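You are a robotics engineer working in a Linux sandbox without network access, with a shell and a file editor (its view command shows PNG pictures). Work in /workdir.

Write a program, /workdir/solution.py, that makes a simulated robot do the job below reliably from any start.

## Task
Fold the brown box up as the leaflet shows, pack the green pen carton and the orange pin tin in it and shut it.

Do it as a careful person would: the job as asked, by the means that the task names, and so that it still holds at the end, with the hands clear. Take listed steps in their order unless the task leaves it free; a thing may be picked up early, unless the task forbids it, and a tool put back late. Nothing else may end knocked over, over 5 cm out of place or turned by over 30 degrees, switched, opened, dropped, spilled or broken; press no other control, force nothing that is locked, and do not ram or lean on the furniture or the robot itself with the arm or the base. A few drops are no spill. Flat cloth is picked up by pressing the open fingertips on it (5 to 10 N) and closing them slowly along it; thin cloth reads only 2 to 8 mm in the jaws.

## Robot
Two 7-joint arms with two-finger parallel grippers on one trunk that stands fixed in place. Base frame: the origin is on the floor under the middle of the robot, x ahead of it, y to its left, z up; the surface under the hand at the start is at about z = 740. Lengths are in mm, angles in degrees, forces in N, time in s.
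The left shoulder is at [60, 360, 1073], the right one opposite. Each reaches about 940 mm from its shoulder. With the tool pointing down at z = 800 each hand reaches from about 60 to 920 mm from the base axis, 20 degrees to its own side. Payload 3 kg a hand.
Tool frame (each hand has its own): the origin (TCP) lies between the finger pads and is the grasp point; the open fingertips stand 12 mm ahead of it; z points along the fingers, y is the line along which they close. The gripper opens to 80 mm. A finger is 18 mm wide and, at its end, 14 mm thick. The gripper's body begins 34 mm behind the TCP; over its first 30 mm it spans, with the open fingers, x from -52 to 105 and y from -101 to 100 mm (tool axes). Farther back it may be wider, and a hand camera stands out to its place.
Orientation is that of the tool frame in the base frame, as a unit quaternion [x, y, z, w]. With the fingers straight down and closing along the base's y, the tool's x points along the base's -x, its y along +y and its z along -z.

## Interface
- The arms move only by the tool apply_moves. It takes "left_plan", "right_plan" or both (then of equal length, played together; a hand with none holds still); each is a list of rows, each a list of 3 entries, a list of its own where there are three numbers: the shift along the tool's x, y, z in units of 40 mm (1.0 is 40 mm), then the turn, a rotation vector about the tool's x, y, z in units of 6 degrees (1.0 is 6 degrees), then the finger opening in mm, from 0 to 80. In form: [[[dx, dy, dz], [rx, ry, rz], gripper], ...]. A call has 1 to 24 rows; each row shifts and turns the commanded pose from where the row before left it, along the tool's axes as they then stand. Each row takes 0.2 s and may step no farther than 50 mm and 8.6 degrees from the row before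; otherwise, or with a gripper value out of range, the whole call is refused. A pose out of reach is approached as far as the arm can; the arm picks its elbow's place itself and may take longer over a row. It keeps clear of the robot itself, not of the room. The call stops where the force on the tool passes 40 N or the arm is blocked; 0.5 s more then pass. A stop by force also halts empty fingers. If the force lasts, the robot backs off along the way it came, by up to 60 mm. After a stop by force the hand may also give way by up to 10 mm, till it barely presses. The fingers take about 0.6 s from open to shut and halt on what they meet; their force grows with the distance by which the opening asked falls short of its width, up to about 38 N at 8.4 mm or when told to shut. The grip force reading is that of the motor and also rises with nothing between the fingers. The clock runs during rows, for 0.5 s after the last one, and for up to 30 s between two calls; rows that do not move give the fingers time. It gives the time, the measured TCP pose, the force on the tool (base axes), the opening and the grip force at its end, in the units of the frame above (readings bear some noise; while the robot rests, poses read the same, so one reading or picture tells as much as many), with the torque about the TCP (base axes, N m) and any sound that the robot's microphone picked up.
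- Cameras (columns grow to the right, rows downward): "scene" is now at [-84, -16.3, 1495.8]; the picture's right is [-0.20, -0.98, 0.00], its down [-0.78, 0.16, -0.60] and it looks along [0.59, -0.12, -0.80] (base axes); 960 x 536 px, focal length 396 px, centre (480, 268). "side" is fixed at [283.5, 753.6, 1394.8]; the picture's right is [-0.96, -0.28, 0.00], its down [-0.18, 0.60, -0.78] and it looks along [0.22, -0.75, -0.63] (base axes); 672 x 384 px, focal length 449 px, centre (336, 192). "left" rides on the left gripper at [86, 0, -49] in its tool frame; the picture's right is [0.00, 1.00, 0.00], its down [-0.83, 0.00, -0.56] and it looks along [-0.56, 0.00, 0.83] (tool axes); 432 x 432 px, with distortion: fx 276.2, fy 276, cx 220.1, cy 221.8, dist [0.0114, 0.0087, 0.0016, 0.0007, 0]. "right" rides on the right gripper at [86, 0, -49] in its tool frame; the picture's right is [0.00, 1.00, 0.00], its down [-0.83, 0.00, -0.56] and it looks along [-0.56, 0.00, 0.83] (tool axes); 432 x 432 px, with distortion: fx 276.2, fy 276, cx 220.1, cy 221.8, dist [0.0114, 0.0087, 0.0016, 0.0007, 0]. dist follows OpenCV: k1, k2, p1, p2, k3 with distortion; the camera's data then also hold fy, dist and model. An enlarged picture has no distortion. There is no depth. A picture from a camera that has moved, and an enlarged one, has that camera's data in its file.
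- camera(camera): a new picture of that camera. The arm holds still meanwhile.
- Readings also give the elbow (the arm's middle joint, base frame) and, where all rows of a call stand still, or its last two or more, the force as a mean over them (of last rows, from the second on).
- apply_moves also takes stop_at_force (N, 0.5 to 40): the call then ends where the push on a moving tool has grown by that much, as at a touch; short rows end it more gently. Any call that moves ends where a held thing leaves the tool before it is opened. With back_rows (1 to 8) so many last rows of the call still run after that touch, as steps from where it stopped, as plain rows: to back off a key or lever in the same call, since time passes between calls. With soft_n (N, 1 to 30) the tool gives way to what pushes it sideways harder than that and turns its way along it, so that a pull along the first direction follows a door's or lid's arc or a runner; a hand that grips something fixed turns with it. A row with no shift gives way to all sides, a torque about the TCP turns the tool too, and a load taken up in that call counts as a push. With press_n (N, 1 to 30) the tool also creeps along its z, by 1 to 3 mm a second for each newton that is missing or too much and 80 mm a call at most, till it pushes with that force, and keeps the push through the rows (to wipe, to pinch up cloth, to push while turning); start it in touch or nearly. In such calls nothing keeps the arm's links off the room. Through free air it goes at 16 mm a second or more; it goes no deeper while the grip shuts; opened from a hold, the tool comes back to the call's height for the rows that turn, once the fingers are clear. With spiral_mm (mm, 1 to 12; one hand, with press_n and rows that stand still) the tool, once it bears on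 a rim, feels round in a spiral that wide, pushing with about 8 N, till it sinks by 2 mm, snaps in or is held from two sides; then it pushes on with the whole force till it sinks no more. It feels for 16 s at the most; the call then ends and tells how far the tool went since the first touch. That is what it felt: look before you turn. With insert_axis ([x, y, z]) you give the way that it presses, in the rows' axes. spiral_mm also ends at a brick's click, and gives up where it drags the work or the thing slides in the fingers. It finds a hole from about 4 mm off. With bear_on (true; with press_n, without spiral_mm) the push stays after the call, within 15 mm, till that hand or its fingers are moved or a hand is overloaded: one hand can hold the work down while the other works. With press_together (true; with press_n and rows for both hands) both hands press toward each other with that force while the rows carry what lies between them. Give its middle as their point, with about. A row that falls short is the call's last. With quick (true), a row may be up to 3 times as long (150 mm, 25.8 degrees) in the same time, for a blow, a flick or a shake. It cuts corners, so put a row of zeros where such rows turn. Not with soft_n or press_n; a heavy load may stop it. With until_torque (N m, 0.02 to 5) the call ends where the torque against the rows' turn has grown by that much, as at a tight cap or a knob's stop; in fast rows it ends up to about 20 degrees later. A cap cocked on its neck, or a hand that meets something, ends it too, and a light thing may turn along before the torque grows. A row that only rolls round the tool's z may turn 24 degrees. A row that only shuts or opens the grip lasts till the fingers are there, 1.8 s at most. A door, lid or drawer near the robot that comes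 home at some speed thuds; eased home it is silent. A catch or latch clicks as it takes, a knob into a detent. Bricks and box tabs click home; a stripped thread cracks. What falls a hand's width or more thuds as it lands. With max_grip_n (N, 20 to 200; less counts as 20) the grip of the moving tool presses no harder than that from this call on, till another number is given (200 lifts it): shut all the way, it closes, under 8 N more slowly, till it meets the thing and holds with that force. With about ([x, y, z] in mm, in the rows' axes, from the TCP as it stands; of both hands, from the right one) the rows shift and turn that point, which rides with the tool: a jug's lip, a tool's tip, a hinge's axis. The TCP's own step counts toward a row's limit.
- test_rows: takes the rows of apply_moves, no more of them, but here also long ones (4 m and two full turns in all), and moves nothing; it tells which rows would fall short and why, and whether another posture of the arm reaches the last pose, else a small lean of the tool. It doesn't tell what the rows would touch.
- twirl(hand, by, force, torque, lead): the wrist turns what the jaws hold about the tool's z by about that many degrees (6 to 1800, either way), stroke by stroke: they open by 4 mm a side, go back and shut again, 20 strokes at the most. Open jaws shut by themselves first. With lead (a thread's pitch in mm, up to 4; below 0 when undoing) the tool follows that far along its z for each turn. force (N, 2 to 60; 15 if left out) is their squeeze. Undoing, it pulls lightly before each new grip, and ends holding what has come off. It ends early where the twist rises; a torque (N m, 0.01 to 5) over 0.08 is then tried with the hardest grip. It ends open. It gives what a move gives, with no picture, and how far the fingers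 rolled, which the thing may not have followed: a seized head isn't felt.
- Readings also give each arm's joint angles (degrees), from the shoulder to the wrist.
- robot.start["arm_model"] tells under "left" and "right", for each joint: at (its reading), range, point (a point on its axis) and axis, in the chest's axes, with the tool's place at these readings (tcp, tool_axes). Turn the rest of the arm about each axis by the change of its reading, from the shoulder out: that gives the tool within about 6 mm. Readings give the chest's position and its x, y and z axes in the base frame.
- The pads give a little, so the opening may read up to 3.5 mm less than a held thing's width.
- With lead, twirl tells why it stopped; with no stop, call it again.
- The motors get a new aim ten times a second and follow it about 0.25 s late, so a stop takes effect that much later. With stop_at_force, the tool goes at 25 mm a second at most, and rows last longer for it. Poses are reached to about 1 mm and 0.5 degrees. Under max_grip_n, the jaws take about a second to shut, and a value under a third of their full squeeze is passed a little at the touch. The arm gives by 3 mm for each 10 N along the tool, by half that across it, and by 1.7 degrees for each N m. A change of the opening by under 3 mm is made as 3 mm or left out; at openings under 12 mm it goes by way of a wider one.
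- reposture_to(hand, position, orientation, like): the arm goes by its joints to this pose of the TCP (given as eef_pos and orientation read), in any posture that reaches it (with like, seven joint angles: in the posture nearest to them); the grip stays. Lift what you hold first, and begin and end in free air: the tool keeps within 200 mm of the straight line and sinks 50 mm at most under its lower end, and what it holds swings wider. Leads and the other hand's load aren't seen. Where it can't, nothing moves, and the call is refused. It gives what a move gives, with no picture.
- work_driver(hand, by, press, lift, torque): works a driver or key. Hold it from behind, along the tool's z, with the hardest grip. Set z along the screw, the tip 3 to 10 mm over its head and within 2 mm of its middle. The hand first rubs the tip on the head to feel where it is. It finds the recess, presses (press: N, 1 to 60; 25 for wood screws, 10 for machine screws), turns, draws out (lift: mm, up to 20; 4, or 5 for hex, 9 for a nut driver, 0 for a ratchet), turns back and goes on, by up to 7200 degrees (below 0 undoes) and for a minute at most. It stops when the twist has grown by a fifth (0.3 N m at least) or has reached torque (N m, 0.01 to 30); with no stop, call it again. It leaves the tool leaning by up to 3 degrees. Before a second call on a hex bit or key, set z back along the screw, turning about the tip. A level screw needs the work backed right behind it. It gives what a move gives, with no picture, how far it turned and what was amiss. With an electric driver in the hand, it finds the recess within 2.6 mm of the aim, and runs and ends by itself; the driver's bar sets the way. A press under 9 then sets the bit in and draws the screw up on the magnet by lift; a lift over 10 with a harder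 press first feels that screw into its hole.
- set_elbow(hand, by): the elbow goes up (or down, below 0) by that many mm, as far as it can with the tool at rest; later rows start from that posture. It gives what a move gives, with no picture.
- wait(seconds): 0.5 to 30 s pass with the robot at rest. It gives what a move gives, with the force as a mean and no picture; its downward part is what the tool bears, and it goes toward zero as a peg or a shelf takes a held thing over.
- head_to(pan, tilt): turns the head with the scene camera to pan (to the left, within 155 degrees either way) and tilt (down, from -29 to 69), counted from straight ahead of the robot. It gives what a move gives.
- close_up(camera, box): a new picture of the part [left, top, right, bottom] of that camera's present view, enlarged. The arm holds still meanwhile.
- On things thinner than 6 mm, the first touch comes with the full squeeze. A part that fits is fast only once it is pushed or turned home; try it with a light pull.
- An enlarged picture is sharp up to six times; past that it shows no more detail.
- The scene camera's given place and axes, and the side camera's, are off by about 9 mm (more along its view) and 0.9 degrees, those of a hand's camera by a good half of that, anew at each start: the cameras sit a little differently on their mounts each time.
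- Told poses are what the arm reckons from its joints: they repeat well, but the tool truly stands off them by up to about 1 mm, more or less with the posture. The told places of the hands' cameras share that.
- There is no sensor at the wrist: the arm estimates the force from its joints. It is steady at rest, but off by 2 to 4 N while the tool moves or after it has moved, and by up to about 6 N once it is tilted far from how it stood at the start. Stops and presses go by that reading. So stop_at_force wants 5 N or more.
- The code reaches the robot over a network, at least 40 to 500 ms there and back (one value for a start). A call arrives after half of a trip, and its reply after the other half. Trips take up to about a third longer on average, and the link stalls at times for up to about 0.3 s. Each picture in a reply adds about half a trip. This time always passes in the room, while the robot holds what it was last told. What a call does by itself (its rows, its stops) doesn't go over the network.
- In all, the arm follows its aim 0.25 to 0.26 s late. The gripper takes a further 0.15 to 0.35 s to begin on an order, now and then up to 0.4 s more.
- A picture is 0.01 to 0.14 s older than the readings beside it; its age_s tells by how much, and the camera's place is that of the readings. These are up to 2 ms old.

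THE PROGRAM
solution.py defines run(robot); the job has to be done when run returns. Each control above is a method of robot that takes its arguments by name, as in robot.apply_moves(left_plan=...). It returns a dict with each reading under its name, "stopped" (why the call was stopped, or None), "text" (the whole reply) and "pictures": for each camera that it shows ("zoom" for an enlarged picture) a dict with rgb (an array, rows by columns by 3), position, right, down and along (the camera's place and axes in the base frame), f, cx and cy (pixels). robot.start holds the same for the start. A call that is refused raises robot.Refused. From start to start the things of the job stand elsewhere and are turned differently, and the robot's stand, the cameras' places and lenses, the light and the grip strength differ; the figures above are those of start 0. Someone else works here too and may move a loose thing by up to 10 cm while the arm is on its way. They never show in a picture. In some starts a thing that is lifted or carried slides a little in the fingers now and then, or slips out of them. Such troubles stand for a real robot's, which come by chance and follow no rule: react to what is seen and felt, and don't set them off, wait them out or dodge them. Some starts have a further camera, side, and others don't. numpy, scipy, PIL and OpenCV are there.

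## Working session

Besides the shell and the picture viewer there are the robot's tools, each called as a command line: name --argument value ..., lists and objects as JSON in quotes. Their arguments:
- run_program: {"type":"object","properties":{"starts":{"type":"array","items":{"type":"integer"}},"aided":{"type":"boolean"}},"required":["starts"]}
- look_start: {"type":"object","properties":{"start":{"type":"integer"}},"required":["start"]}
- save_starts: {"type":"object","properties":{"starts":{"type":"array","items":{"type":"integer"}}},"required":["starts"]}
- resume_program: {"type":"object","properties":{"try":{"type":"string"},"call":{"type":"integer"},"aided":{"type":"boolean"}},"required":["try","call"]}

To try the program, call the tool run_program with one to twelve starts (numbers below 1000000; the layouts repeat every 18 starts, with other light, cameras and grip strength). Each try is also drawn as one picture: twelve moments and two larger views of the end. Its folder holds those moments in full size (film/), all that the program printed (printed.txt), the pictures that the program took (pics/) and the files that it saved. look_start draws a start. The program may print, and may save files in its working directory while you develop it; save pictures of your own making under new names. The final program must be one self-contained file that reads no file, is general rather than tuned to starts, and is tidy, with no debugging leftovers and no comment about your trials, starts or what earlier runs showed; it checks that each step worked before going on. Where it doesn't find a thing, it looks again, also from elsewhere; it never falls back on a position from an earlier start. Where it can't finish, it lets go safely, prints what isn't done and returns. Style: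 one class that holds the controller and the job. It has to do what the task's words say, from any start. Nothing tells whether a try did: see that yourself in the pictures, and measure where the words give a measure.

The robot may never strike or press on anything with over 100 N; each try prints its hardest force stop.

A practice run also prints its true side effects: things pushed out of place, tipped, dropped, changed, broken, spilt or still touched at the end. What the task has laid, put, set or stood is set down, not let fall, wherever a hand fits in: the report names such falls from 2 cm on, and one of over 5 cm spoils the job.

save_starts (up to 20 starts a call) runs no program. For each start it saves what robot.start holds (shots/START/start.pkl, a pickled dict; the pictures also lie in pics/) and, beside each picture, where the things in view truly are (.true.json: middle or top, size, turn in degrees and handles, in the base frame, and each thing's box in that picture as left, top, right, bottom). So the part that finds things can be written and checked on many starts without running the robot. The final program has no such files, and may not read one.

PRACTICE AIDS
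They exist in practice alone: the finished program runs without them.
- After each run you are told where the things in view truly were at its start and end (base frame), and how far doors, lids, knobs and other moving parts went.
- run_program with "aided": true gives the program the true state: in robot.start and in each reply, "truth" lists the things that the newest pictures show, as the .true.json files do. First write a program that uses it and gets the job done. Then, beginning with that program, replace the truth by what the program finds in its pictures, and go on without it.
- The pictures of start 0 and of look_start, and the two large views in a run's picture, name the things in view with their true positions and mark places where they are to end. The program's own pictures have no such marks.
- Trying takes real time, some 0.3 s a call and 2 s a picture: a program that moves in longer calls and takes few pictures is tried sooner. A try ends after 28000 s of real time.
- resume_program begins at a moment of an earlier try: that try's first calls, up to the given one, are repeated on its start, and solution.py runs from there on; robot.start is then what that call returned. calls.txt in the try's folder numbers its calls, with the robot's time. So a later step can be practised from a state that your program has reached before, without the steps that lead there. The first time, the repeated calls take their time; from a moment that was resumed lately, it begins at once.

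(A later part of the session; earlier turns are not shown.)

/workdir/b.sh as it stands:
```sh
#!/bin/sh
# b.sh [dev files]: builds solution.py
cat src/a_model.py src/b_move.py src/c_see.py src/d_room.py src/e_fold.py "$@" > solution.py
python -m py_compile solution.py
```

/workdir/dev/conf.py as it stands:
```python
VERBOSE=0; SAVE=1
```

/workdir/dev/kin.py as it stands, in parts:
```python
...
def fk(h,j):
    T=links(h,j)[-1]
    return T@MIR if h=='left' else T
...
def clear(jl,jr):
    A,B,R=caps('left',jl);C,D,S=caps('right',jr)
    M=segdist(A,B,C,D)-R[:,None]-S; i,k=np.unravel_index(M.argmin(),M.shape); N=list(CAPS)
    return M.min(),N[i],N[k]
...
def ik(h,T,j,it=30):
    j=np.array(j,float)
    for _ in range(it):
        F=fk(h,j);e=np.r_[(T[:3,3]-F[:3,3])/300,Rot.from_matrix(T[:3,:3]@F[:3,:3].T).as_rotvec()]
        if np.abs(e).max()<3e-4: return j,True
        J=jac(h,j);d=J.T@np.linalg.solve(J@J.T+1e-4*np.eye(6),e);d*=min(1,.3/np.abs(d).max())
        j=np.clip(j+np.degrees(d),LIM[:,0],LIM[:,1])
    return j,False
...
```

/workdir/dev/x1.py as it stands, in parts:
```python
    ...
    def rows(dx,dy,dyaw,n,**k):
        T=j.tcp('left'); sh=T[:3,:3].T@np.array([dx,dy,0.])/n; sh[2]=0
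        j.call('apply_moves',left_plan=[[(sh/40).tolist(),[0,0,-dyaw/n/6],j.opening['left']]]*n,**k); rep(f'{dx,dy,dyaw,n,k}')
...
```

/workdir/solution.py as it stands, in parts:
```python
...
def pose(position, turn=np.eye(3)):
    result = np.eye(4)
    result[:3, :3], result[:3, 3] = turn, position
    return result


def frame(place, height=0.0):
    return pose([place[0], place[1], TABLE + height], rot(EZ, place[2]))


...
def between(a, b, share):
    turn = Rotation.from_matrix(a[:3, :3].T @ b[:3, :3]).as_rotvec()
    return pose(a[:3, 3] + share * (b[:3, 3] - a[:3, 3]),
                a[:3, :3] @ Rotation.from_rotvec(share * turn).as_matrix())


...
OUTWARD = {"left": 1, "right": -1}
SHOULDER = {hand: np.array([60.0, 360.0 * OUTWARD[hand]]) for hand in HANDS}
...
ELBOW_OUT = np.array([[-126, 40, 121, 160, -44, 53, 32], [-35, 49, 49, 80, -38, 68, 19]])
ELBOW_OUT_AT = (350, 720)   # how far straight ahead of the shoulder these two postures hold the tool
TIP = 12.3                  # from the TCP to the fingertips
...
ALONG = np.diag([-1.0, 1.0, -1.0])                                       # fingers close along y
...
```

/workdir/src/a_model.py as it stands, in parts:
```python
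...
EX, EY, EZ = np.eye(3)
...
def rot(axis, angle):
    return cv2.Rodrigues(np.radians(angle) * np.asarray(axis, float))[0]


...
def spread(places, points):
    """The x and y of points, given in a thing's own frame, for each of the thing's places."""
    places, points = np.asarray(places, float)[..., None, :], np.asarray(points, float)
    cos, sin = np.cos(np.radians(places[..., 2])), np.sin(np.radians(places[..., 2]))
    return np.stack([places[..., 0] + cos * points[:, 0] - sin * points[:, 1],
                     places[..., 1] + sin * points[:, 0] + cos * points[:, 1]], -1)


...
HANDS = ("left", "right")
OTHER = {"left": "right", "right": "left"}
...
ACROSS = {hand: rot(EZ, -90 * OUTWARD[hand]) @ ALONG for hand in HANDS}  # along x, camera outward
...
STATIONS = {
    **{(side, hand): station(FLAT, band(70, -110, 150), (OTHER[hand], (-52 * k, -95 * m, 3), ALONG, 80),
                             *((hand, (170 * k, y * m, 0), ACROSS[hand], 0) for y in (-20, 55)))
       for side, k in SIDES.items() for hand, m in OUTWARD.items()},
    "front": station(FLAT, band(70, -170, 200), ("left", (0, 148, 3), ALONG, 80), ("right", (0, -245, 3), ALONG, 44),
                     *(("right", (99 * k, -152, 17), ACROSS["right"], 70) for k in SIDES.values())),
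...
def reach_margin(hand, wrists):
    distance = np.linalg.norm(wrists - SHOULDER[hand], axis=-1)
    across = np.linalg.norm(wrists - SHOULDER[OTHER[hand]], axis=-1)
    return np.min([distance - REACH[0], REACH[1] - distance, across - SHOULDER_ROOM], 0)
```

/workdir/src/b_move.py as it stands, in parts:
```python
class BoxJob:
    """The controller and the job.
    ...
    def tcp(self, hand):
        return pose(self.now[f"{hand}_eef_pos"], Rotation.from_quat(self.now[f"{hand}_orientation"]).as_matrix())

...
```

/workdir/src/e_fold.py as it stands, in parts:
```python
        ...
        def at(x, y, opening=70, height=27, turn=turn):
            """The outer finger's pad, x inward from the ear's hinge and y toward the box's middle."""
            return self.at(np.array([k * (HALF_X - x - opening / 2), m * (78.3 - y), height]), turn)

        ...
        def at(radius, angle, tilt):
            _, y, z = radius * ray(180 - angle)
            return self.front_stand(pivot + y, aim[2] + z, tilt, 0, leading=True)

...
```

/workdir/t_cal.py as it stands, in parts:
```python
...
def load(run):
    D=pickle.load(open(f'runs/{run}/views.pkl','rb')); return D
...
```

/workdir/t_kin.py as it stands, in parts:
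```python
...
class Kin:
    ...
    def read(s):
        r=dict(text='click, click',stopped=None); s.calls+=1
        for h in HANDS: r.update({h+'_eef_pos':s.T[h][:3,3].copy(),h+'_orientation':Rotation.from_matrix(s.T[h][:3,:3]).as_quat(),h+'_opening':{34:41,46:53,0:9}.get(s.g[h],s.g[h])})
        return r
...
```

```bash
cd /workdir && cat dev/kin.py | head -40; cat > dev/q1.py <<'E'
def run(robot):
    j=BoxJob(robot); j.__dict__.update({k:v for k,v in pickle.load(open('/workdir/runs/057_start0/state2.pkl','rb')).items() if k in('mount','support','clear')})
    j.place=np.array([576.3,63.4,-14.1]); j.working={'left','right'}
    def test(*pts,turn=ACROSS['right']):
        a=j.tcp('right'); rows=[]
        for p in pts:
            b=j.at(np.array(p,float),turn); s=np.linalg.inv(a)@b; a=b
            rows.append([(s[:3,3]/40).tolist(),(Rotation.from_matrix(s[:3,:3]).as_rotvec(degrees=True)/6).tolist(),0.])
        r=robot.test_rows(right_plan=rows); return r['text']
    print(test((-166,20,80),(-166,20,0))[:600])
    for y in (-60,-20,20,55):
        o=[]
        for x in (-190,-166,-140,-110,-80,-50):
            t=test((x,-115,200),(x,-115,0),(x,y,0)); o.append('X' if 'other arm' in t else '?' if 'short' in t and 'row ' in t else '.')
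        print('z0 y',y,o)
    for z in (80,200):
      for y in (-20,20):
        o=[]
        for x in (-190,-166,-140,-110,-80,-50):
            t=test((x,-115,200),(x,-115,z),(x,y,z)); o.append('X' if 'other arm' in t else '?' if 'short' in t and 'row ' in t else '.')
        print('z',z,'y',y,o)
    print(t[:300])
    print(j.now['left_joint angles'],j.now['right_joint angles'],j.now['left_elbow'],j.now['right_elbow'])
E
./b.sh dev/log.py dev/q1.py
```

```text
DH=[(0,0,333),(0,-90,0),(0,90,316),(82.5,90,0),(-82.5,-90,384),(0,90,0),(88,90,0)]
LIM=np.array([[-164,164],[-99,99],[-164,164],[6,174],[-164,164],[-33,179],[-209,119.]])
SG=np.array([1,1,1,-1,1,-1,1.]); OF=np.array([0,0,0,0,0,180,45.])
MIR=np.diag([1,-1,1,1.])
TOOL=pose([0,0,207],rot(EZ,135))
def links(h,j):
    T=pose([60,-360,740],np.eye(3)); out=[]
    for (a,al,d),q in zip(DH,np.radians(SG*j+OF)):
        ca,sa=np.cos(np.radians(al)),np.sin(np.radians(al)); c,s=np.cos(q),np.sin(q)
        T=T@np.array([[c,-s,0,a],[s*ca,c*ca,-sa,-sa*d],[s*sa,c*sa,ca,ca*d],[0,0,0,1]]); out.append(T)
    out.append(T@TOOL)
    if h=='left': out=[MIR@T for T in out]
    return out
def fk(h,j):
    T=links(h,j)[-1]
    return T@MIR if h=='left' else T
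# capsules: link, a, b, radius
CAPS={'l4':(3,[0,0,0],[-82,110,0],62),'fore':(4,[0,0,-260],[0,10,-190],58),'br':(4,[0,45,-170],[0,80,-30],38),'disc':(4,[0,45,0],[0,80,0],50),
 'l6':(5,[0,0,-5],[0,0,15],46),'l6b':(5,[0,0,10],[80,10,0],44),'m7':(5,[88,-20,0],[88,45,0],44),'l7':(7,[0,0,-150],[0,0,-120],44),'pil':(7,[0,0,-128],[0,-60,-128],28),
 'h1':(7,[0,-80,-56],[0,80,-56],24),'h2':(7,[0,-72,-85],[0,72,-85],32),'blk':(7,[-38,0,-56],[-38,0,-85],18),'cam':(7,[93,0,-59],[93,0,-59.1],21),'stalk':(7,[90,0,-65],[30,0,-105],8),'fin':(7,[0,0,0],[0,0,-30],17)}
def caps(h,j):
    Ls=links(h,j); A=[];Bs=[];R=[]
    for l,a,b,r in CAPS.values():
        A.append(Ls[l][:3,:3]@a+Ls[l][:3,3]);Bs.append(Ls[l][:3,:3]@b+Ls[l][:3,3]);R.append(r)
    return np.array(A),np.array(Bs),np.array(R)
def segdist(A,B,C,D):
    A,B=A[:,None],B[:,None];u=B-A;v=D-C;w=A-C
    a=(u*u).sum(-1);b=(u*v).sum(-1);c=(v*v).sum(-1);d=(u*w).sum(-1);e=(v*w).sum(-1)
    s=np.clip((b*e-c*d)/np.maximum(a*c-b*b,1e-9),0,1);t=np.clip((b*s+e)/c,0,1);s=np.clip((b*t-d)/a,0,1)
    return np.linalg.norm(w+u*s[...,None]-v*t[...,None],axis=-1)
def clear(jl,jr):
    A,B,R=caps('left',jl);C,D,S=caps('right',jr)
    M=segdist(A,B,C,D)-R[:,None]-S; i,k=np.unravel_index(M.argmin(),M.shape); N=list(CAPS)
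    return M.min(),N[i],N[k]
def jac(h,j):
    Ls=links(h,j);p=Ls[-1][:3,3];sg=SG*(-1 if h=='left' else 1)
    Z=np.array([L[:3,2]*s for L,s in zip(Ls[:7],sg)]);O=np.array([L[:3,3] for L in Ls[:7]])
    return np.vstack([np.cross(Z,p-O).T/300,Z.T])
def ik(h,T,j,it=30):
    j=np.array(j,float)
```

resume_program --try "057_start0" --call 61

```text
start 0: the program ran to its end; ended at 114 s after 49 calls; force stops 0; side effects: sbox is still touched; sbox back is still touched; sbox lid is still touched; picture: runs/058_start0/film.png
truly, at the start (base frame, mm): brown box middle [574.0, 65.0, 741.0], turned -14.0 degrees; green pen carton middle [402.0, -190.0, 749.0], turned 144.0 degrees; brown box inside top [575.0, 67.0, 743.0], turned -14.0 degrees; orange pin tin middle [562.0, -185.0, 749.0], turned 175.0 degrees; brown box left back ear middle [485.0, 198.0, 741.0], turned to 0.0 degrees (shut 90.0, open 0.0); brown box back wall middle [601.0, 171.0, 741.0], turned to -0.0 degrees (shut 90.0, open 0.0); brown box left side middle [459.0, 94.0, 741.0], turned to 0.0 degrees (shut 90.0, open 0.0); brown box left lid wing middle [522.0, 302.0, 741.0], turned to 0.0 degrees (shut 90.0, open 0.0); brown box lid middle [626.0, 272.0, 741.0], turned to 0.0 degrees (shut 90.0, open 0.0); brown box right back ear middle [716.0, 140.0, 741.0], turned to 0.0 degrees (shut 90.0, open 0.0); brown box inner wall middle [533.0, -100.0, 741.0], turned to -0.0 degrees (shut 90.0, open 0.0); brown box left front ear middle [433.0, -10.0, 741.0], turned to -0.0 degrees (shut 90.0, open 0.0); brown box front wall middle [548.0, -41.0, 741.0], turned to -0.0 degrees (shut 90.0, open 0.0); brown box right side middle [690.0, 36.0, 741.0], turned to 0.0 degrees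 (shut 90.0, open 0.0); brown box wall top middle [540.0, -71.0, 741.0], turned to -0.0 degrees (shut 90.0, open 0.0); brown box right lid wing middle [732.0, 249.0, 741.0], turned to 0.0 degrees (shut 90.0, open 0.0)
truly, at the end (base frame, mm): brown box middle [575.0, 65.0, 741.0], turned -14.0 degrees; green pen carton middle [706.0, -180.0, 749.0], turned -120.0 degrees; brown box inside top [575.0, 66.0, 743.0], turned -14.0 degrees; orange pin tin middle [792.0, -228.0, 749.0], turned 175.0 degrees; brown box back wall middle [601.0, 171.0, 741.0], turned to 0.0 degrees (shut 90.0, open 0.0); brown box right back ear middle [716.0, 140.0, 741.0], turned to 0.0 degrees (shut 90.0, open 0.0); brown box right side middle [690.0, 36.0, 741.0], turned to 0.0 degrees (shut 90.0, open 0.0); brown box lid middle [627.0, 272.0, 741.0], turned to 0.0 degrees (shut 90.0, open 0.0); brown box right lid wing middle [733.0, 249.0, 742.0], turned to 0.0 degrees (shut 90.0, open 0.0); brown box left back ear middle [486.0, 198.0, 741.0], turned to 0.0 degrees (shut 90.0, open 0.0); brown box left side middle [459.0, 94.0, 742.0], turned to 0.0 degrees (shut 90.0, open 0.0); brown box left lid wing middle [523.0, 301.0, 742.0], turned to 0.0 degrees (shut 90.0, open 0.0); brown box front wall middle [548.0, -41.0, 742.0], turned to -0.0 degrees (shut 90.0, open 0.0); brown box right front ear middle [664.0, -69.0, 742.0], turned to -0.0 degrees (shut 90.0, open 0.0); brown box wall top middle [541.0, -71.0, 742.0], turned to -0.0 degrees (shut 90.0, open 0.0); brown box inner wall middle [533.0, -101.0, 742.0], turned to -0.0 degrees (shut 90.0, open 0.0)
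truly, parts that move: brown box left back ear turns from 90 (shut) to 0 (open) degrees: 0 at the start, 0 to 0 on the way, 0 at the end; brown box back wall turns from 90 (shut) to 0 (open) degrees: -0 at the start, -0 to -0 on the way, 0 at the end; brown box left side turns from 90 (shut) to 0 (open) degrees: 0 at the start, 0 to 0 on the way, 0 at the end; brown box left lid wing turns from 90 (shut) to 0 (open) degrees: 0 at the start, 0 to 0 on the way, 0 at the end; brown box lid turns from 90 (shut) to 0 (open) degrees: 0 at the start, 0 to 0 on the way, 0 at the end; brown box right back ear turns from 90 (shut) to 0 (open) degrees: 0 at the start, 0 to 0 on the way, 0 at the end; brown box inner wall turns from 90 (shut) to 0 (open) degrees: -0 at the start, -0 to -0 on the way, -0 at the end; brown box left front ear turns from 90 (shut) to 0 (open) degrees: -0 at the start, -0 to -0 on the way, -0 at the end
right hand would fall short: row 1, 2 (row 1: the arm would meet the other arm; short by 40.0 mm and 0.0 degrees; another posture of the arm reaches the last pose)
z0 y -60 ['.', '.', '.', '.', '.', '.']
z0 y -20 ['.', '.', '.', '.', '.', '.']
z0 y 20 ['.', '.', '.', 'X', 'X', 'X']
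z0 y 55 ['.', '.', 'X', 'X', 'X', 'X']
z 80 y -20 ['.', '.', '.', '.', '.', '.']
z 80 y 20 ['.', 'X', 'X', 'X', 'X', 'X']
z 200 y -20 ['.', '.', '.', '.', '.', '.']
z 200 y 20 ['.', '.', '.', 'X', 'X', 'X']
right hand would fall short: row 3 (row 3: the arm would meet the other arm; short by 27.0 mm and 0.0 degrees; no clear posture reaches the last pose from here; it does with the tool turned by [13.0, 8.0, 0.0] degrees about the base axes)
[-22.1, 57.0, 45.3, 103.0, -56.5, 45.6, 39.1] [-35.6, 42.9, 76.4, 116.4, -48.6, 62.0, -11.7] [357.0, 416.9, 1196.0] [293.0, -428.0, 1290.9]
```

```bash
cd /workdir && sed -n 40,80p dev/kin.py; cat t_plan.py | head -40
```

```text
    j=np.array(j,float)
    for _ in range(it):
        F=fk(h,j);e=np.r_[(T[:3,3]-F[:3,3])/300,Rot.from_matrix(T[:3,:3]@F[:3,:3].T).as_rotvec()]
        if np.abs(e).max()<3e-4: return j,True
        J=jac(h,j);d=J.T@np.linalg.solve(J@J.T+1e-4*np.eye(6),e);d*=min(1,.3/np.abs(d).max())
        j=np.clip(j+np.degrees(d),LIM[:,0],LIM[:,1])
    return j,False
def ik3(h,T,j3,j0=None):
    p=T[:3,3]; az=np.degrees(np.arctan2((p[1]+360) if h=='right' else (360-p[1]),p[0]-60))
    x=T[:3,0]; yaw=np.degrees(np.arctan2(-x[1],-x[0]))*(1 if h=='right' else -1); yaw=(yaw+70)%360-70
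    j=np.array([az,30,0,130,0,25,az-yaw]) if j0 is None else np.array(j0,float)
    j,ok=ik(h,T,j)
    for _ in range(60):
        e=j3-j[2]
        if abs(e)<.5: break
        n=np.linalg.svd(jac(h,j))[2][-1]; n*=np.sign(n[2]*e)
        j,ok=ik(h,T,np.clip(j+n*min(6,abs(e)/max(abs(n[2]),.2)),LIM[:,0],LIM[:,1]))
    return j,ok
def swivel(h,j):
    Ls=links('right',j); S,E,W=Ls[1][:3,3],Ls[3][:3,3],Ls[4][:3,3]
    d=(W-S)/np.linalg.norm(W-S); out=np.cross(d,EZ); out/=np.linalg.norm(out); up=np.cross(out,d)
    return np.degrees(np.arctan2((E-S)@out,(E-S)@up))
def iks(h,T,sw,j0=None):
    p=T[:3,3]; az=np.degrees(np.arctan2((p[1]+360) if h=='right' else (360-p[1]),p[0]-60))
    x=T[:3,0]; yaw=np.degrees(np.arctan2(-x[1],-x[0]))*(1 if h=='right' else -1); yaw=(yaw+70)%360-70
    j=np.array([az-30,45,40,120,-40,35,az-yaw+25]) if j0 is None else np.array(j0,float)
    for _ in range(60):
        F=fk(h,j);s0=swivel(h,j);e=np.r_[(T[:3,3]-F[:3,3])/300,Rot.from_matrix(T[:3,:3]@F[:3,:3].T).as_rotvec(),np.radians(sw-s0)*.3]
        if np.abs(e).max()<3e-4: return j,True
        g=np.array([swivel(h,j+d*.01)-s0 for d in np.eye(7)[:4]]+[0,0,0])*100*.3
        J=np.vstack([jac(h,j),g]);d=J.T@np.linalg.solve(J@J.T+1e-4*np.eye(7),e);d*=min(1,.25/np.abs(d).max())
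        j=np.clip(j+np.degrees(d),LIM[:,0],LIM[:,1])
    return j,False
import pickle,sys,time,json,numpy as np,cv2
exec(open('solution.py').read())
np.set_printoptions(precision=0,suppress=True,linewidth=200)
class Fake:
    def __init__(s,i): s.start=pickle.load(open(f'shots/{i}/start.pkl','rb'))
def setup(i):
    j=BoxJob(Fake(i)); v=develop('scene',j.robot.start['pictures']['scene']); tr={t['name']:t for t in json.load(open(f'shots/{i}/pics/000_scene.true.json'))['things']}
    ok=j.search(v); tp=np.array([*tr['brown box']['centre'][:2],tr['brown box']['yaw']]); err=j.place-tp
    v.pose=frame(tp)@np.linalg.inv(frame(j.place))@v.pose; j.place=tp
    j.overview=lambda *a:v; j.survey(); return j,v,tr,ok,err
def first(j):
    M={c:j.margin(c,j.place) for c in product(SIDES,HANDS)}; c=max(M,key=lambda c:min(M[c],30)+12*(c[1]=='right')); return c,M
if __name__=='__main__':
  ims=[]; rng=np.random.default_rng(0)
  for i in range(18):
    j,v,tr,ok,err=setup(i); t=time.time(); c,M=first(j); R=j.route([c,*((o,'right') for o in SIDES if o!=c[0]),'front']); dt=time.time()-t; area=j.swept(R)
    print(i,j.place,[round(m) for m in M.values()],end=' | '); last=j.place
    for n,p in R.items():
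        if p is not last: print(p,end=' ')
        print(short(n),'%.0f'%j.margin(n,p),end=' '); last=p
    im=np.dstack([j.from_above(v,j.robot.start['pictures']['scene']['rgb'][...,c]) for c in(2,1,0)]).astype('u1'); im[j.clear<0]=im[j.clear<0]//2+np.array([0,0,120],'u1'); im[abs(j.support)<4]=(255,255,0); im[abs(area)<4]=(255,0,255)
    for n in GOODS:
        if n not in j.goods: print('NO',n,end=''); continue
        print('|',end=' ')
        if least(area,j.goods[n],GOODS[n].outline)<5:
            j.pick=lambda n:0; j.locate=lambda n:j.goods[n]
            def put(n,p,*a,**k): j.goods[n]=p
            j.put=put; g=j.goods[n]; j.put_aside(n,R); p=j.goods[n]
            print(p,'%.0f %.0f %.0f'%(least(area,p,GOODS[n].outline),least(j.support,p,GOODS[n].outline),j.grasp_margin(n,p[None],R['lid'])[0]),end='')
        cv2.polylines(im,[cv2.convexHull(cells(spread(j.goods[n],GOODS[n].outline)).astype('i4'))],True,(0,255,255),1)
    P=j.place+np.array([rot(EZ,a)@EX*100 for a in range(0,360,45)]); P=P[j.clearance(P,np.c_[FLAT,np.zeros(10)])>0]
    print(' moved',np.max([j.margin(c,P) for c in M],0).min().round())
    for n,p in R.items(): cv2.polylines(im,[cells(spread(p,band(91,-81,81))).astype('i4')],True,(255,255,255) if n not in ORDER[1:] else (0,0,0),1)
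    im=np.ascontiguousarray(im.transpose(1,0,2)[::-1,::-1]); cv2.putText(im,str(i),(3,20),0,.7,(0,255,255),2); ims.append(im)
  cv2.imwrite('m0.png',np.vstack([np.hstack(ims[i:i+4]) for i in range(0,16,4)]+[np.hstack(ims[16:]+[ims[0]*0]*2)])); print(dt)
```

```bash
cd /workdir && ./b.sh dev/log.py && cat > t_arms.py <<'E'
import numpy as np
exec(open('solution.py').read()); Rot=Rotation
exec(open('dev/kin.py').read())
def at(place,p,turn): return frame(place)@pose(np.array(p,float)-TIP*turn[:,2],turn)
def start(h,goal):
    x,y=goal[:2,3]-SHOULDER[h]; b=-OUTWARD[h]*np.degrees(np.arctan2(y,x)); yaw=-OUTWARD[h]*np.degrees(np.arctan2(-goal[1,0],-goal[0,0]))
    j=np.array([np.interp(np.hypot(x,y),ELBOW_OUT_AT,e) for e in ELBOW_OUT.T]); j[[0,6]]+=b,b-yaw
    return ik(h,goal,j)[0]
def go(h,j,T,n=4):
    A=fk(h,j)
    for i in range(n): j,ok=ik(h,between(A,T,(i+1)/n),j)
    return j,ok
if __name__=='__main__':
    place=[576.3,63.4,-14.1]
    jl=np.array([-22.1, 57.0, 45.3, 103.0, -56.5, 45.6, 39.1]); jr=np.array([-35.6, 42.9, 76.4, 116.4, -48.6, 62.0, -11.7])
    print(go('left',start('left',at(place,(52,95,200),ALONG)),at(place,(52,95,3),ALONG)),start('left',at(place,(52,95,200),ALONG)))
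    for z in (0,80,200):
        for y in (-60,-20,20,55):
            o=[]
            for x in (-190,-166,-140,-110,-80,-50):
                j=jr
                for p in ((x,-115,200),(x,-115,z),(x,y,z)): j,_=go('right',j,at(place,p,ACROSS['right']))
                c=clear(jl,j); o.append('%4.0f %s-%s'%c)
            print(z,y,' | '.join(o))
E
python t_arms.py
```

```text
(array([-24. ,  58.8,  47.9, 102.7, -59.1,  47.7,  40. ]), True) [-35.6  42.3  65.8 105.4 -43.8  62.5  32.9]
0 -60   99 disc-m7 |   84 disc-m7 |   71 disc-m7 |   59 h2-h2 |   39 h2-h2 |   24 h2-h2
0 -20   70 disc-m7 |   53 disc-m7 |   36 disc-m7 |   22 disc-m7 |   10 h2-h2 |  -11 h2-h2
0 20   45 disc-pil |   26 disc-m7 |    6 disc-m7 |  -13 disc-m7 |  -25 disc-m7 |  -34 h2-h2
0 55   30 disc-pil |   10 disc-m7 |  -14 disc-m7 |  -40 disc-m7 |  -58 disc-m7 |  -57 disc-m7
80 -60   81 disc-h2 |   75 disc-h2 |   71 disc-pil |   58 disc-blk |   51 disc-blk |   43 h2-h1
80 -20   45 disc-h2 |   37 disc-pil |   31 disc-pil |   22 disc-l7 |   15 disc-l7 |   13 h2-h1
80 20   14 disc-h2 |    1 disc-pil |   -9 disc-pil |  -13 disc-l7 |  -25 disc-l7 |  -24 disc-l7
80 55   -7 disc-h2 |  -27 disc-pil |  -42 disc-pil |  -45 disc-pil |  -58 disc-l7 |  -57 disc-l7
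200 -60   87 disc-h1 |   83 disc-h1 |   72 disc-blk |   59 disc-blk |   53 disc-blk |   53 disc-blk
200 -20   52 disc-h1 |   46 disc-h1 |   44 disc-blk |   27 disc-blk |   17 disc-blk |   18 disc-blk
200 20   19 disc-h1 |   11 disc-h1 |    9 disc-h1 |    1 br-blk |  -11 disc-blk |  -10 disc-blk
200 55   -2 br-h1 |  -13 disc-h1 |  -16 disc-h1 |  -25 br-blk |  -31 disc-fin |  -30 disc-fin
```

```bash
cd /workdir && cat > t_arms2.py <<'E'
import sys
from t_arms import *
def chk(place,hh,hp,ht,wh,poses,detail=False):
    jh,ok=go(hh,start(hh,at(place,(*hp[:2],200),ht)),at(place,hp,ht),3)
    st=(0,-115,200) if wh=='right' else (0,200,200) if hp[1]<0 and hp[2]<10 else (0,290,200)
    jw=start(wh,at(place,st,ACROSS[wh])); out=[]
    for p,t in poses:
        jw,o=go(wh,jw,at(place,p,t),2); ok&=o
        c=clear(*( (jh,jw) if hh=='left' else (jw,jh))); out.append(c[0])
    return np.array(out),ok
def side(k,hand,hx,hy,yl,yf):
    m=OUTWARD[hand]; A=ACROSS[hand]
    return OTHER[hand],(-hx*k,-hy*m,3),ALONG,hand,[((166*k,yl*m,80),A),((155*k,yl*m,0),A),((135*k,yl*m,42),rot(EY,-12*k)@A),((170*k,yl*m,90),A),((170*k,yf*m,3),A),((105*k,yf*m,45),A),((60*k,yf*m,22),A)]
if __name__=='__main__':
  np.set_printoptions(precision=0,suppress=True,linewidth=200)
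  places=[(574,65,-14),(418,260,-17),(463,215,-18),(448,276,-13),(535,147,23),(441,186,-11),(480,-50,-12),(430,0,0),(500,80,0),(560,200,20),(600,100,0),(600,200,-20),(420,150,20)]
  for k,hand in product((-1,1),('right','left')):
    print('side',k,hand)
    for P in places:
        room=STATIONS[('left' if k<0 else 'right',hand)]; r=min(reach_margin(h,spread(P,[w])[0]) for h,w in room.wrists)
        if r<-10: continue
        print('  ',P,'reach %.0f'%r,*[chk(P,*side(k,hand,*a))[0] for a in ((52,95,-20,55),(52,95,10,55),(52,110,10,55))])
E
python t_arms2.py
```

```text
side -1 right
   (574, 65, -14) reach 139 [  3.  19. -17.   3.  85.  54.  26.] [30. 40. 12. 29. 85. 54. 26.] [42. 50. 24. 41. 95. 65. 39.]
   (463, 215, -18) reach 13 [ -3.  15. -24.  -3.  79.  50.  26.] [23. 35.  4. 22. 79. 50. 26.] [34. 43. 15. 32. 88. 61. 39.]
   (535, 147, 23) reach 161 [ 70.  36.  32.  78. 105.  54.  26.] [ 91.  62.  40.  98. 105.  54.  26.] [ 98.  76.  46. 105. 113.  65.  39.]
   (441, 186, -11) reach 5 [18. 30. -2. 17. 98. 54. 26.] [46. 53. 27. 44. 98. 54. 26.] [ 56.  62.  38.  54. 108.  65.  39.]
   (480, -50, -12) reach 59 [ 41.  36.  22.  40. 105.  54.  26.] [ 69.  62.  40.  68. 105.  54.  26.] [ 82.  76.  46.  80. 113.  65.  39.]
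   (430, 0, 0) reach 45 [ 70.  36.  32.  75. 105.  54.  26.] [ 91.  62.  40.  98. 105.  54.  26.] [ 98.  76.  46. 105. 112.  65.  39.]
   (500, 80, 0) reach 130 [ 50.  36.  31.  49. 105.  54.  26.] [ 78.  62.  40.  76. 105.  54.  26.] [ 90.  76.  46.  88. 113.  65.  39.]
   (560, 200, 20) reach 143 [ 62.  36.  32.  60. 105.  54.  26.] [ 89.  62.  40.  88. 105.  54.  26.] [ 98.  76.  46. 100. 113.  65.  39.]
   (600, 100, 0) reach 150 [ 23.  35.   4.  23. 104.  54.  26.] [ 52.  58.  33.  50. 104.  54.  26.] [ 64.  69.  46.  62. 112.  65.  39.]
   (600, 200, -20) reach 20 [-20.  -1. -44. -20.  61.  25.  15.] [  1.  21. -20.   0.  61.  25.  15.] [11. 29. -9. 10. 70. 36. 27.]
   (420, 150, 20) reach 70 [ 70.  36.  32.  78. 105.  54.  26.] [ 91.  62.  40.  98. 105.  54.  26.] [ 98.  76.  46. 105. 112.  65.  39.]
side -1 left
   (574, 65, -14) reach 94 [ 70.  36.  32.  77. 105.  54.  26.] [ 91.  62.  40.  98. 105.  54.  26.] [ 98.  76.  46. 105. 113.  65.  39.]
   (535, 147, 23) reach 53 [ -0.  17. -20.   0.  82.  54.  26.] [27. 37.  8. 26. 82. 54. 26.] [40. 48. 21. 38. 93. 65. 39.]
   (480, -50, -12) reach 96 [ 70.  36.  32.  78. 105.  54.  26.] [ 91.  62.  40.  98. 105.  54.  26.] [ 98.  76.  46. 105. 113.  65.  39.]
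   (430, 0, 0) reach 45 [ 70.  36.  32.  75. 105.  54.  26.] [ 91.  62.  40.  98. 105.  54.  26.] [ 98.  76.  46. 105. 113.  65.  39.]
   (500, 80, 0) reach 31 [ 65.  36.  32.  64. 105.  54.  26.] [ 91.  62.  40.  92. 105.  54.  26.] [ 98.  76.  46. 105. 113.  65.  39.]
   (560, 200, 20) reach 6 [ -2.  16. -22.  -1.  80.  52.  26.] [25. 36.  6. 24. 80. 52. 26.] [39. 47. 20. 37. 92. 65. 39.]
   (600, 100, 0) reach 70 [ 36.  36.  17.  35. 105.  54.  26.] [ 64.  62.  40.  63. 105.  54.  26.] [ 78.  76.  46.  77. 113.  65.  39.]
   (600, 200, -20) reach 48 [ 70.  36.  32.  78. 105.  54.  26.] [ 91.  62.  40.  98. 105.  54.  26.] [ 98.  76.  46. 105. 113.  65.  39.]
side 1 right
   (441, 186, -11) reach -2 [ 89.  71.  35.  92. 105.  54.  26.] [ 94.  75.  40. 101. 105.  54.  26.] [ 98.  79.  46. 105. 112.  65.  39.]
   (480, -50, -12) reach 105 [ 77.  71.  35.  79. 105.  54.  26.] [ 94.  75.  40.  99. 105.  54.  26.] [ 98.  79.  46. 105. 112.  65.  39.]
   (430, 0, 0) reach 94 [ 70.  66.  35.  73. 105.  54.  26.] [ 91.  75.  40.  92. 105.  54.  26.] [ 98.  79.  46. 104. 112.  65.  39.]
   (500, 80, 0) reach 1 [ 58.  50.  35.  61. 105.  54.  26.] [ 81.  75.  40.  84. 105.  54.  26.] [ 93.  79.  46.  95. 112.  65.  39.]
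side 1 left
   (574, 65, -14) reach 3 [27. 15. -1. 32. 70. 52. 26.] [42. 32. 25. 47. 70. 52. 26.] [52. 44. 40. 57. 81. 65. 39.]
   (418, 260, -17) reach 86 [26. 20. 10. 31. 69. 35. 26.] [40. 36. 30. 44. 70. 36. 26.] [50. 48. 45. 53. 82. 50. 39.]
   (463, 215, -18) reach 146 [28. 20.  7. 33. 71. 42. 26.] [43. 36. 29. 47. 71. 42. 26.] [53. 48. 43. 56. 83. 57. 39.]
   (448, 276, -13) reach 111 [27. 19.  7. 32. 70. 38. 26.] [41. 36. 28. 45. 70. 38. 26.] [51. 47. 43. 54. 82. 52. 39.]
   (535, 147, 23) reach 105 [ 71.  68.  35.  73. 105.  54.  26.] [ 92.  75.  40.  93. 105.  54.  26.] [ 98.  79.  46. 105. 113.  65.  39.]
   (441, 186, -11) reach 159 [35. 30. 26. 39. 82. 54. 26.] [51. 48. 40. 54. 82. 54. 26.] [62. 60. 46. 64. 95. 65. 39.]
   (480, -50, -12) reach 20 [44. 36. 32. 49. 97. 54. 26.] [64. 58. 40. 68. 97. 54. 26.] [ 76.  70.  46.  79. 108.  65.  39.]
   (430, 0, 0) reach 94 [ 67.  63.  35.  69. 105.  54.  26.] [ 87.  75.  40.  89. 105.  54.  26.] [ 98.  79.  46. 101. 112.  65.  39.]
   (500, 80, 0) reach 85 [ 51.  45.  35.  55. 104.  54.  26.] [ 71.  67.  40.  73. 104.  54.  26.] [ 83.  79.  46.  85. 113.  65.  39.]
   (560, 200, 20) reach 88 [ 58.  53.  35.  61. 105.  54.  26.] [ 78.  75.  40.  80. 105.  54.  26.] [ 90.  79.  46.  92. 113.  65.  39.]
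   (600, 100, 0) reach 2 [34. 24. 17. 39. 83. 54. 26.] [53. 45. 40. 57. 83. 54. 26.] [64. 56. 46. 67. 95. 65. 39.]
   (600, 200, -20) reach 27 [ 21.   2. -29.  28.  55.  24.  21.] [34. 20. -6. 40. 55. 24. 21.] [41. 30.  8. 47. 67. 38. 36.]
   (420, 150, 20) reach 191 [ 74.  71.  35.  73. 105.  54.  26.] [ 93.  75.  40.  90. 105.  54.  26.] [ 98.  79.  46. 102. 113.  65.  39.]
```

```bash
cd /workdir && cat > t_arms3.py <<'E'
from t_arms2 import *
import matplotlib; matplotlib.use('Agg'); import matplotlib.pyplot as plt
rng=np.random.default_rng(0); D=[]
def segd(p,a,b):
    t=np.clip((p-a)@(b-a)/((b-a)@(b-a)),0,1); return np.linalg.norm(p-a-t*(b-a))
while len(D)<260:
    P=(rng.uniform(380,640),rng.uniform(-100,300),rng.uniform(-25,25)); k=rng.choice((-1,1)); hand=rng.choice(HANDS)
    room=STATIONS[('left' if k<0 else 'right',hand)]
    if min(reach_margin(h,spread(P,[w])[0]) for h,w in room.wrists)<-10: continue
    hh,hp,ht,wh,poses=side(k,hand,rng.choice((52,75)),95,rng.choice((-20,0)),55); c,ok=chk(P,hh,hp,ht,wh,poses[:3])
    H=spread(P,[hp])[0]; p,t=poses[2]; W=spread(P,[np.array(p)-220*t[:,2]])[0]
    D.append((segd(W,SHOULDER[hh],H),segd(H,SHOULDER[wh],W),c[2],hp[0],p[1]*OUTWARD[hand],np.linalg.norm(W-H)))
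D=np.array(D); plt.figure(figsize=(9,5)); plt.scatter(np.minimum(D[:,0],D[:,1]),D[:,2],c=(abs(D[:,3])>60)*2+(D[:,4]>-10),s=14,cmap='jet'); plt.grid(); plt.savefig('m0.png',dpi=70)
E
python t_arms3.py
```

```text
Traceback (most recent call last):
  File "/workdir/t_arms3.py", line 2, in <module>
    import matplotlib; matplotlib.use('Agg'); import matplotlib.pyplot as plt
    ^^^^^^^^^^^^^^^^^
ModuleNotFoundError: No module named 'matplotlib'
```

View /workdir/m0.png

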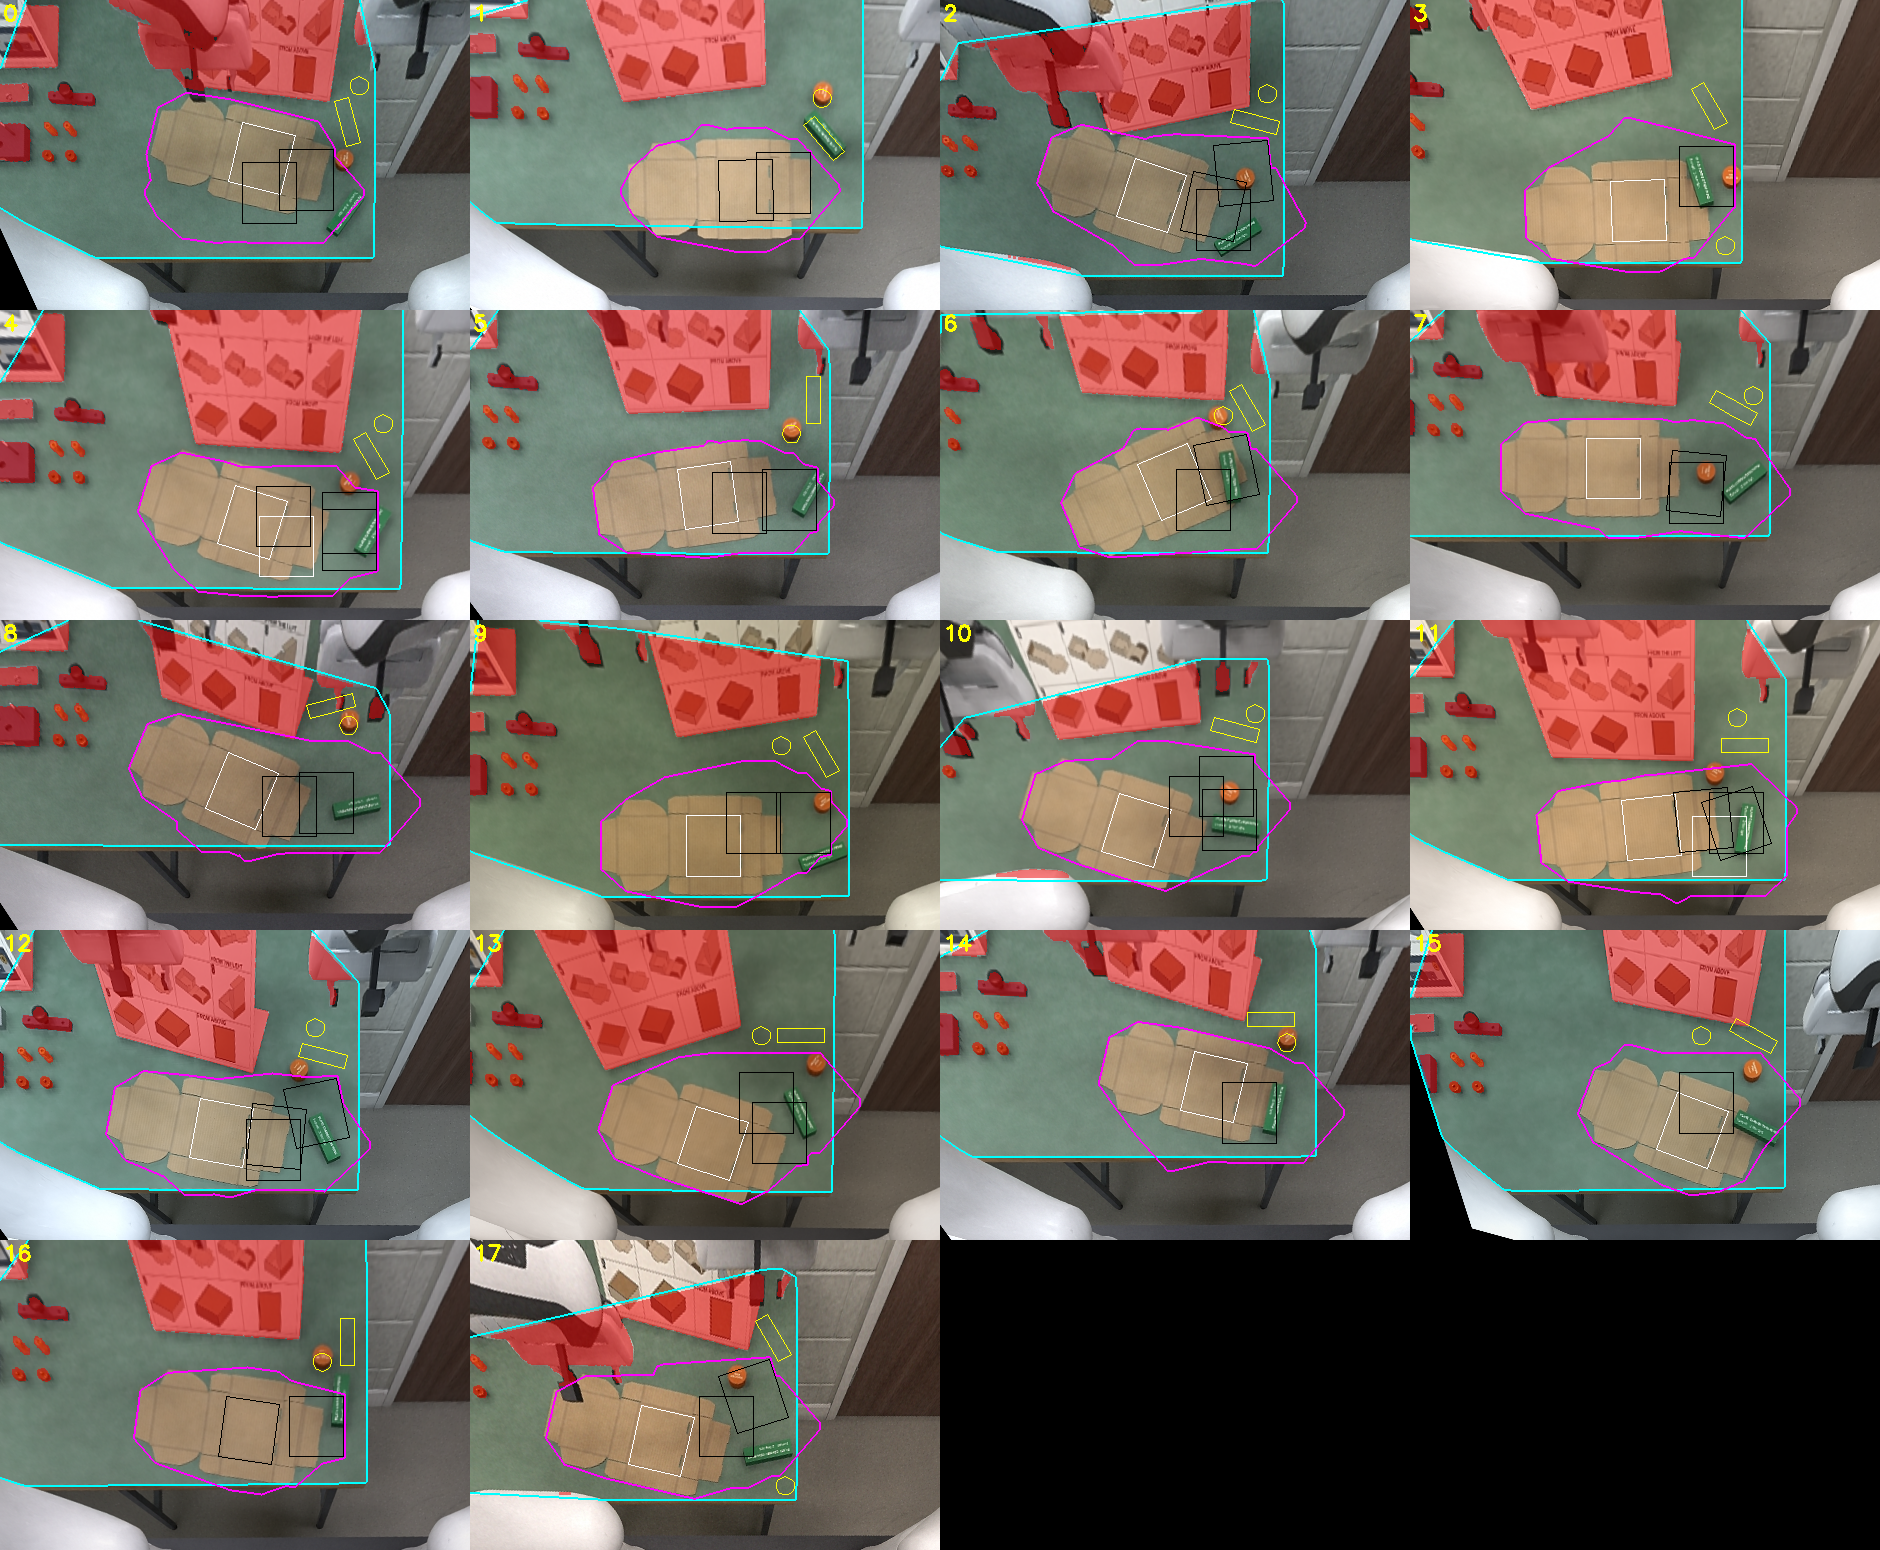

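```bash
cd /workdir && sed -i '/matplotlib/d; $d' t_arms3.py && cat >> t_arms3.py <<'E'
D=np.array(D); d=np.minimum(D[:,0],D[:,1])
for lo in range(90,240,12):
    m=(d>=lo)&(d<lo+12)
    if m.any(): print(lo,m.sum(),np.percentile(D[m,2],[0,50,100]).round())
for hx in (52,75):
  for y in (-20,0):
    m=(abs(D[:,3])==hx)&(D[:,4]==y); print(hx,y,m.sum(),np.percentile(D[m,2],[0,10,25,50]).round())
E
python t_arms3.py
```

```text
90 18 [-39.   1.  25.]
102 21 [-24.  14.  40.]
114 23 [-17.  22.  34.]
126 35 [-9. 35. 60.]
138 17 [27. 37. 60.]
150 48 [20. 37. 60.]
162 49 [36. 37. 60.]
174 20 [36. 57. 60.]
186 6 [55. 59. 60.]
52 -20 44 [-39. -19.  16.  32.]
52 0 77 [-15.  -4.  14.  37.]
75 -20 84 [-28.  -7.   8.  36.]
75 0 55 [-8. 11. 36. 55.]
```

```bash
cd /workdir && cat t_roll.py; cat t_loc.py; cat t_fw.py | head -30; wc -l sim.py
```

```text
from t_loc import *
import copy, mujoco
def setup(side=83,ear=96,**k):
    r=sim.Local(500,80,0,angles={**{f'{x} side':side for x in SIDES},**{f'{x} front ear':ear for x in SIDES}},kin=False,**k); j=L(r); j.working={'left','right'}; j.quiet=True; j.sync()
    j.hold('left',np.array([0,148,CARD]),ALONG); j.lift_front_wall(); j.curl_front_wall(); j.rise('right'); j.sync(); return r,j
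def trace(side=83,ear=96,err=(0,0,0),show=False,**k):
    r,j=setup(side,ear,**k); j.place=j.place+err; old=r.run; peak=[0,0,0,0]
    def ang(): return [round(np.degrees(r.d.joint(n).qpos[0])) for n in('front wall','wall top','inner wall','left front ear','left side')]
    a0=ang()
    def run(*a,**k):
        x=old(*a,**k); q=ang(); peak[0]=max(peak[0],round(np.linalg.norm(r.F['right']))); peak[1]=max(peak[1],q[3]); peak[2]=max(peak[2],q[2]); peak[3]=max(peak[3],q[0])
        if show and q[0]>70: print(q,np.round(r.F['right']),round(r.grip['right']))
        return x
    r.run=run
    try: j.roll_front_wall(); e='ok'
    except InterruptedError: e='STOP'
    print(side,ear,err,k,a0,ang(),e,'peak F,ear,IW,FW',peak,flush=True); return r,j
def go(k): trace(**k)
if __name__=='__main__':
    trace(err=(0,1.5,0),show=True)
import sys,numpy as np
import sim
exec(open('solution.py').read())
np.set_printoptions(precision=1,suppress=True,linewidth=200)
def short(n): return ''.join(w[0] for w in n.split()).upper()
class L(BoxJob):
    quiet=False
    def ang(s): return {t['name'][10:]:t['now'] for t in s.now['truth'] if 'now' in t}
    def play(s,paths,**k):
        try: return super().play(paths,**k)
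        finally:
            a=s.ang(); last=s.__dict__.setdefault('last',{}); ch={n:v for n,v in a.items() if abs(v-last.get(n,0))>2.5}; last.update(ch); h=list(paths)[-1]
            if not s.quiet:
                print('%5.1f'%s.now['t'],h[0],s.tip(h)[0],np.round(s.now[h+'_contact_force']),' '.join('%s=%.0f'%(short(n),v) for n,v in ch.items()),s.now['text']); s.robot.snap(); s.robot.report()
    def sync(s):
        b=s.now['truth'][0]; s.place=np.array([*b['centre'][:2],b['yaw']],float); s.angle.update(s.ang())
    def look(s,*a): s.sync()
def front(side=83,ear=97,err=(0,0,0),quiet=False,**k):
    r=sim.Local(500,80,0,angles={**{f'{x} side':side for x in SIDES},**{f'{x} front ear':ear for x in SIDES}},kin=False,**k); j=L(r); j.working={'left','right'}; j.quiet=True; j.sync()
    j.hold('left',np.array([0,148,CARD]),ALONG); j.quiet=quiet; j.place=j.place+err
    try:
        j.lift('right','inner wall',ALONG); j.roll_front_wall(); a=j.ang(); print(side,ear,err,k,[round(a[n]) for n in('front wall','wall top','inner wall','left front ear','left side')],end=' '); j.seat_front_wall()
    except InterruptedError: print('stop')
    a=j.ang(); print(j.clicks,[round(a[n]) for n in('front wall','wall top','inner wall','left front ear','left side')]); return r
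if __name__=='__main__':
    r=front(); sim.draw(r.frames[4:24],'m0.png',views=((180,0),),centre=(0,-110,55),scale=1.3,size=(300,200),cols=4)
from t_loc import *
def trial(side=88,ear=90,err=(0,0,0),quiet=True,seat=False,**k):
    r=sim.Local(500,80,0,angles={**{f'{x} side':side for x in SIDES},**{f'{x} front ear':ear for x in SIDES}},kin=False,**k); j=L(r); j.working={'left','right'}; j.quiet=True; j.sync()
    j.hold('left',np.array([0,148,CARD]),ALONG); j.quiet=quiet; j.place=j.place+err; o=[]; peak=[0,0]
    old=r.run
    def run(*a,**k):
        x=old(*a,**k)
        if len(o)==2: peak[0]=max(peak[0],round(np.linalg.norm(r.F['right']))); peak[1]=max(peak[1],round(np.degrees(r.d.joint('left front ear').qpos[0])))
        return x
    r.run=run
    def note(): a=j.ang(); o.append([round(a[n]) for n in('front wall','wall top','inner wall','left front ear','left side')])
    try:
        for f in (j.lift_front_wall,j.curl_front_wall,j.roll_front_wall)+((j.seat_front_wall,) if seat else ()): f(); note()
    except InterruptedError: o.append('stop')
    print(side,ear,err,k,*o,j.clicks,peak,flush=True); return r
def go(k): trial(**k)
if __name__=='__main__':
    from multiprocessing import Pool
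    Pool(2).map(go,[{},dict(ear=80),dict(ear=108),dict(side=78),dict(side=83,ear=80),dict(side=83,ear=100),dict(err=(0,2.5,0)),dict(err=(0,-2.5,0)),dict(muf=1.),dict(muf=1.6),dict(k=6.),dict(k=2.8),dict(mu=.9),dict(err=(3,0,1))],1)
159 sim.py
```

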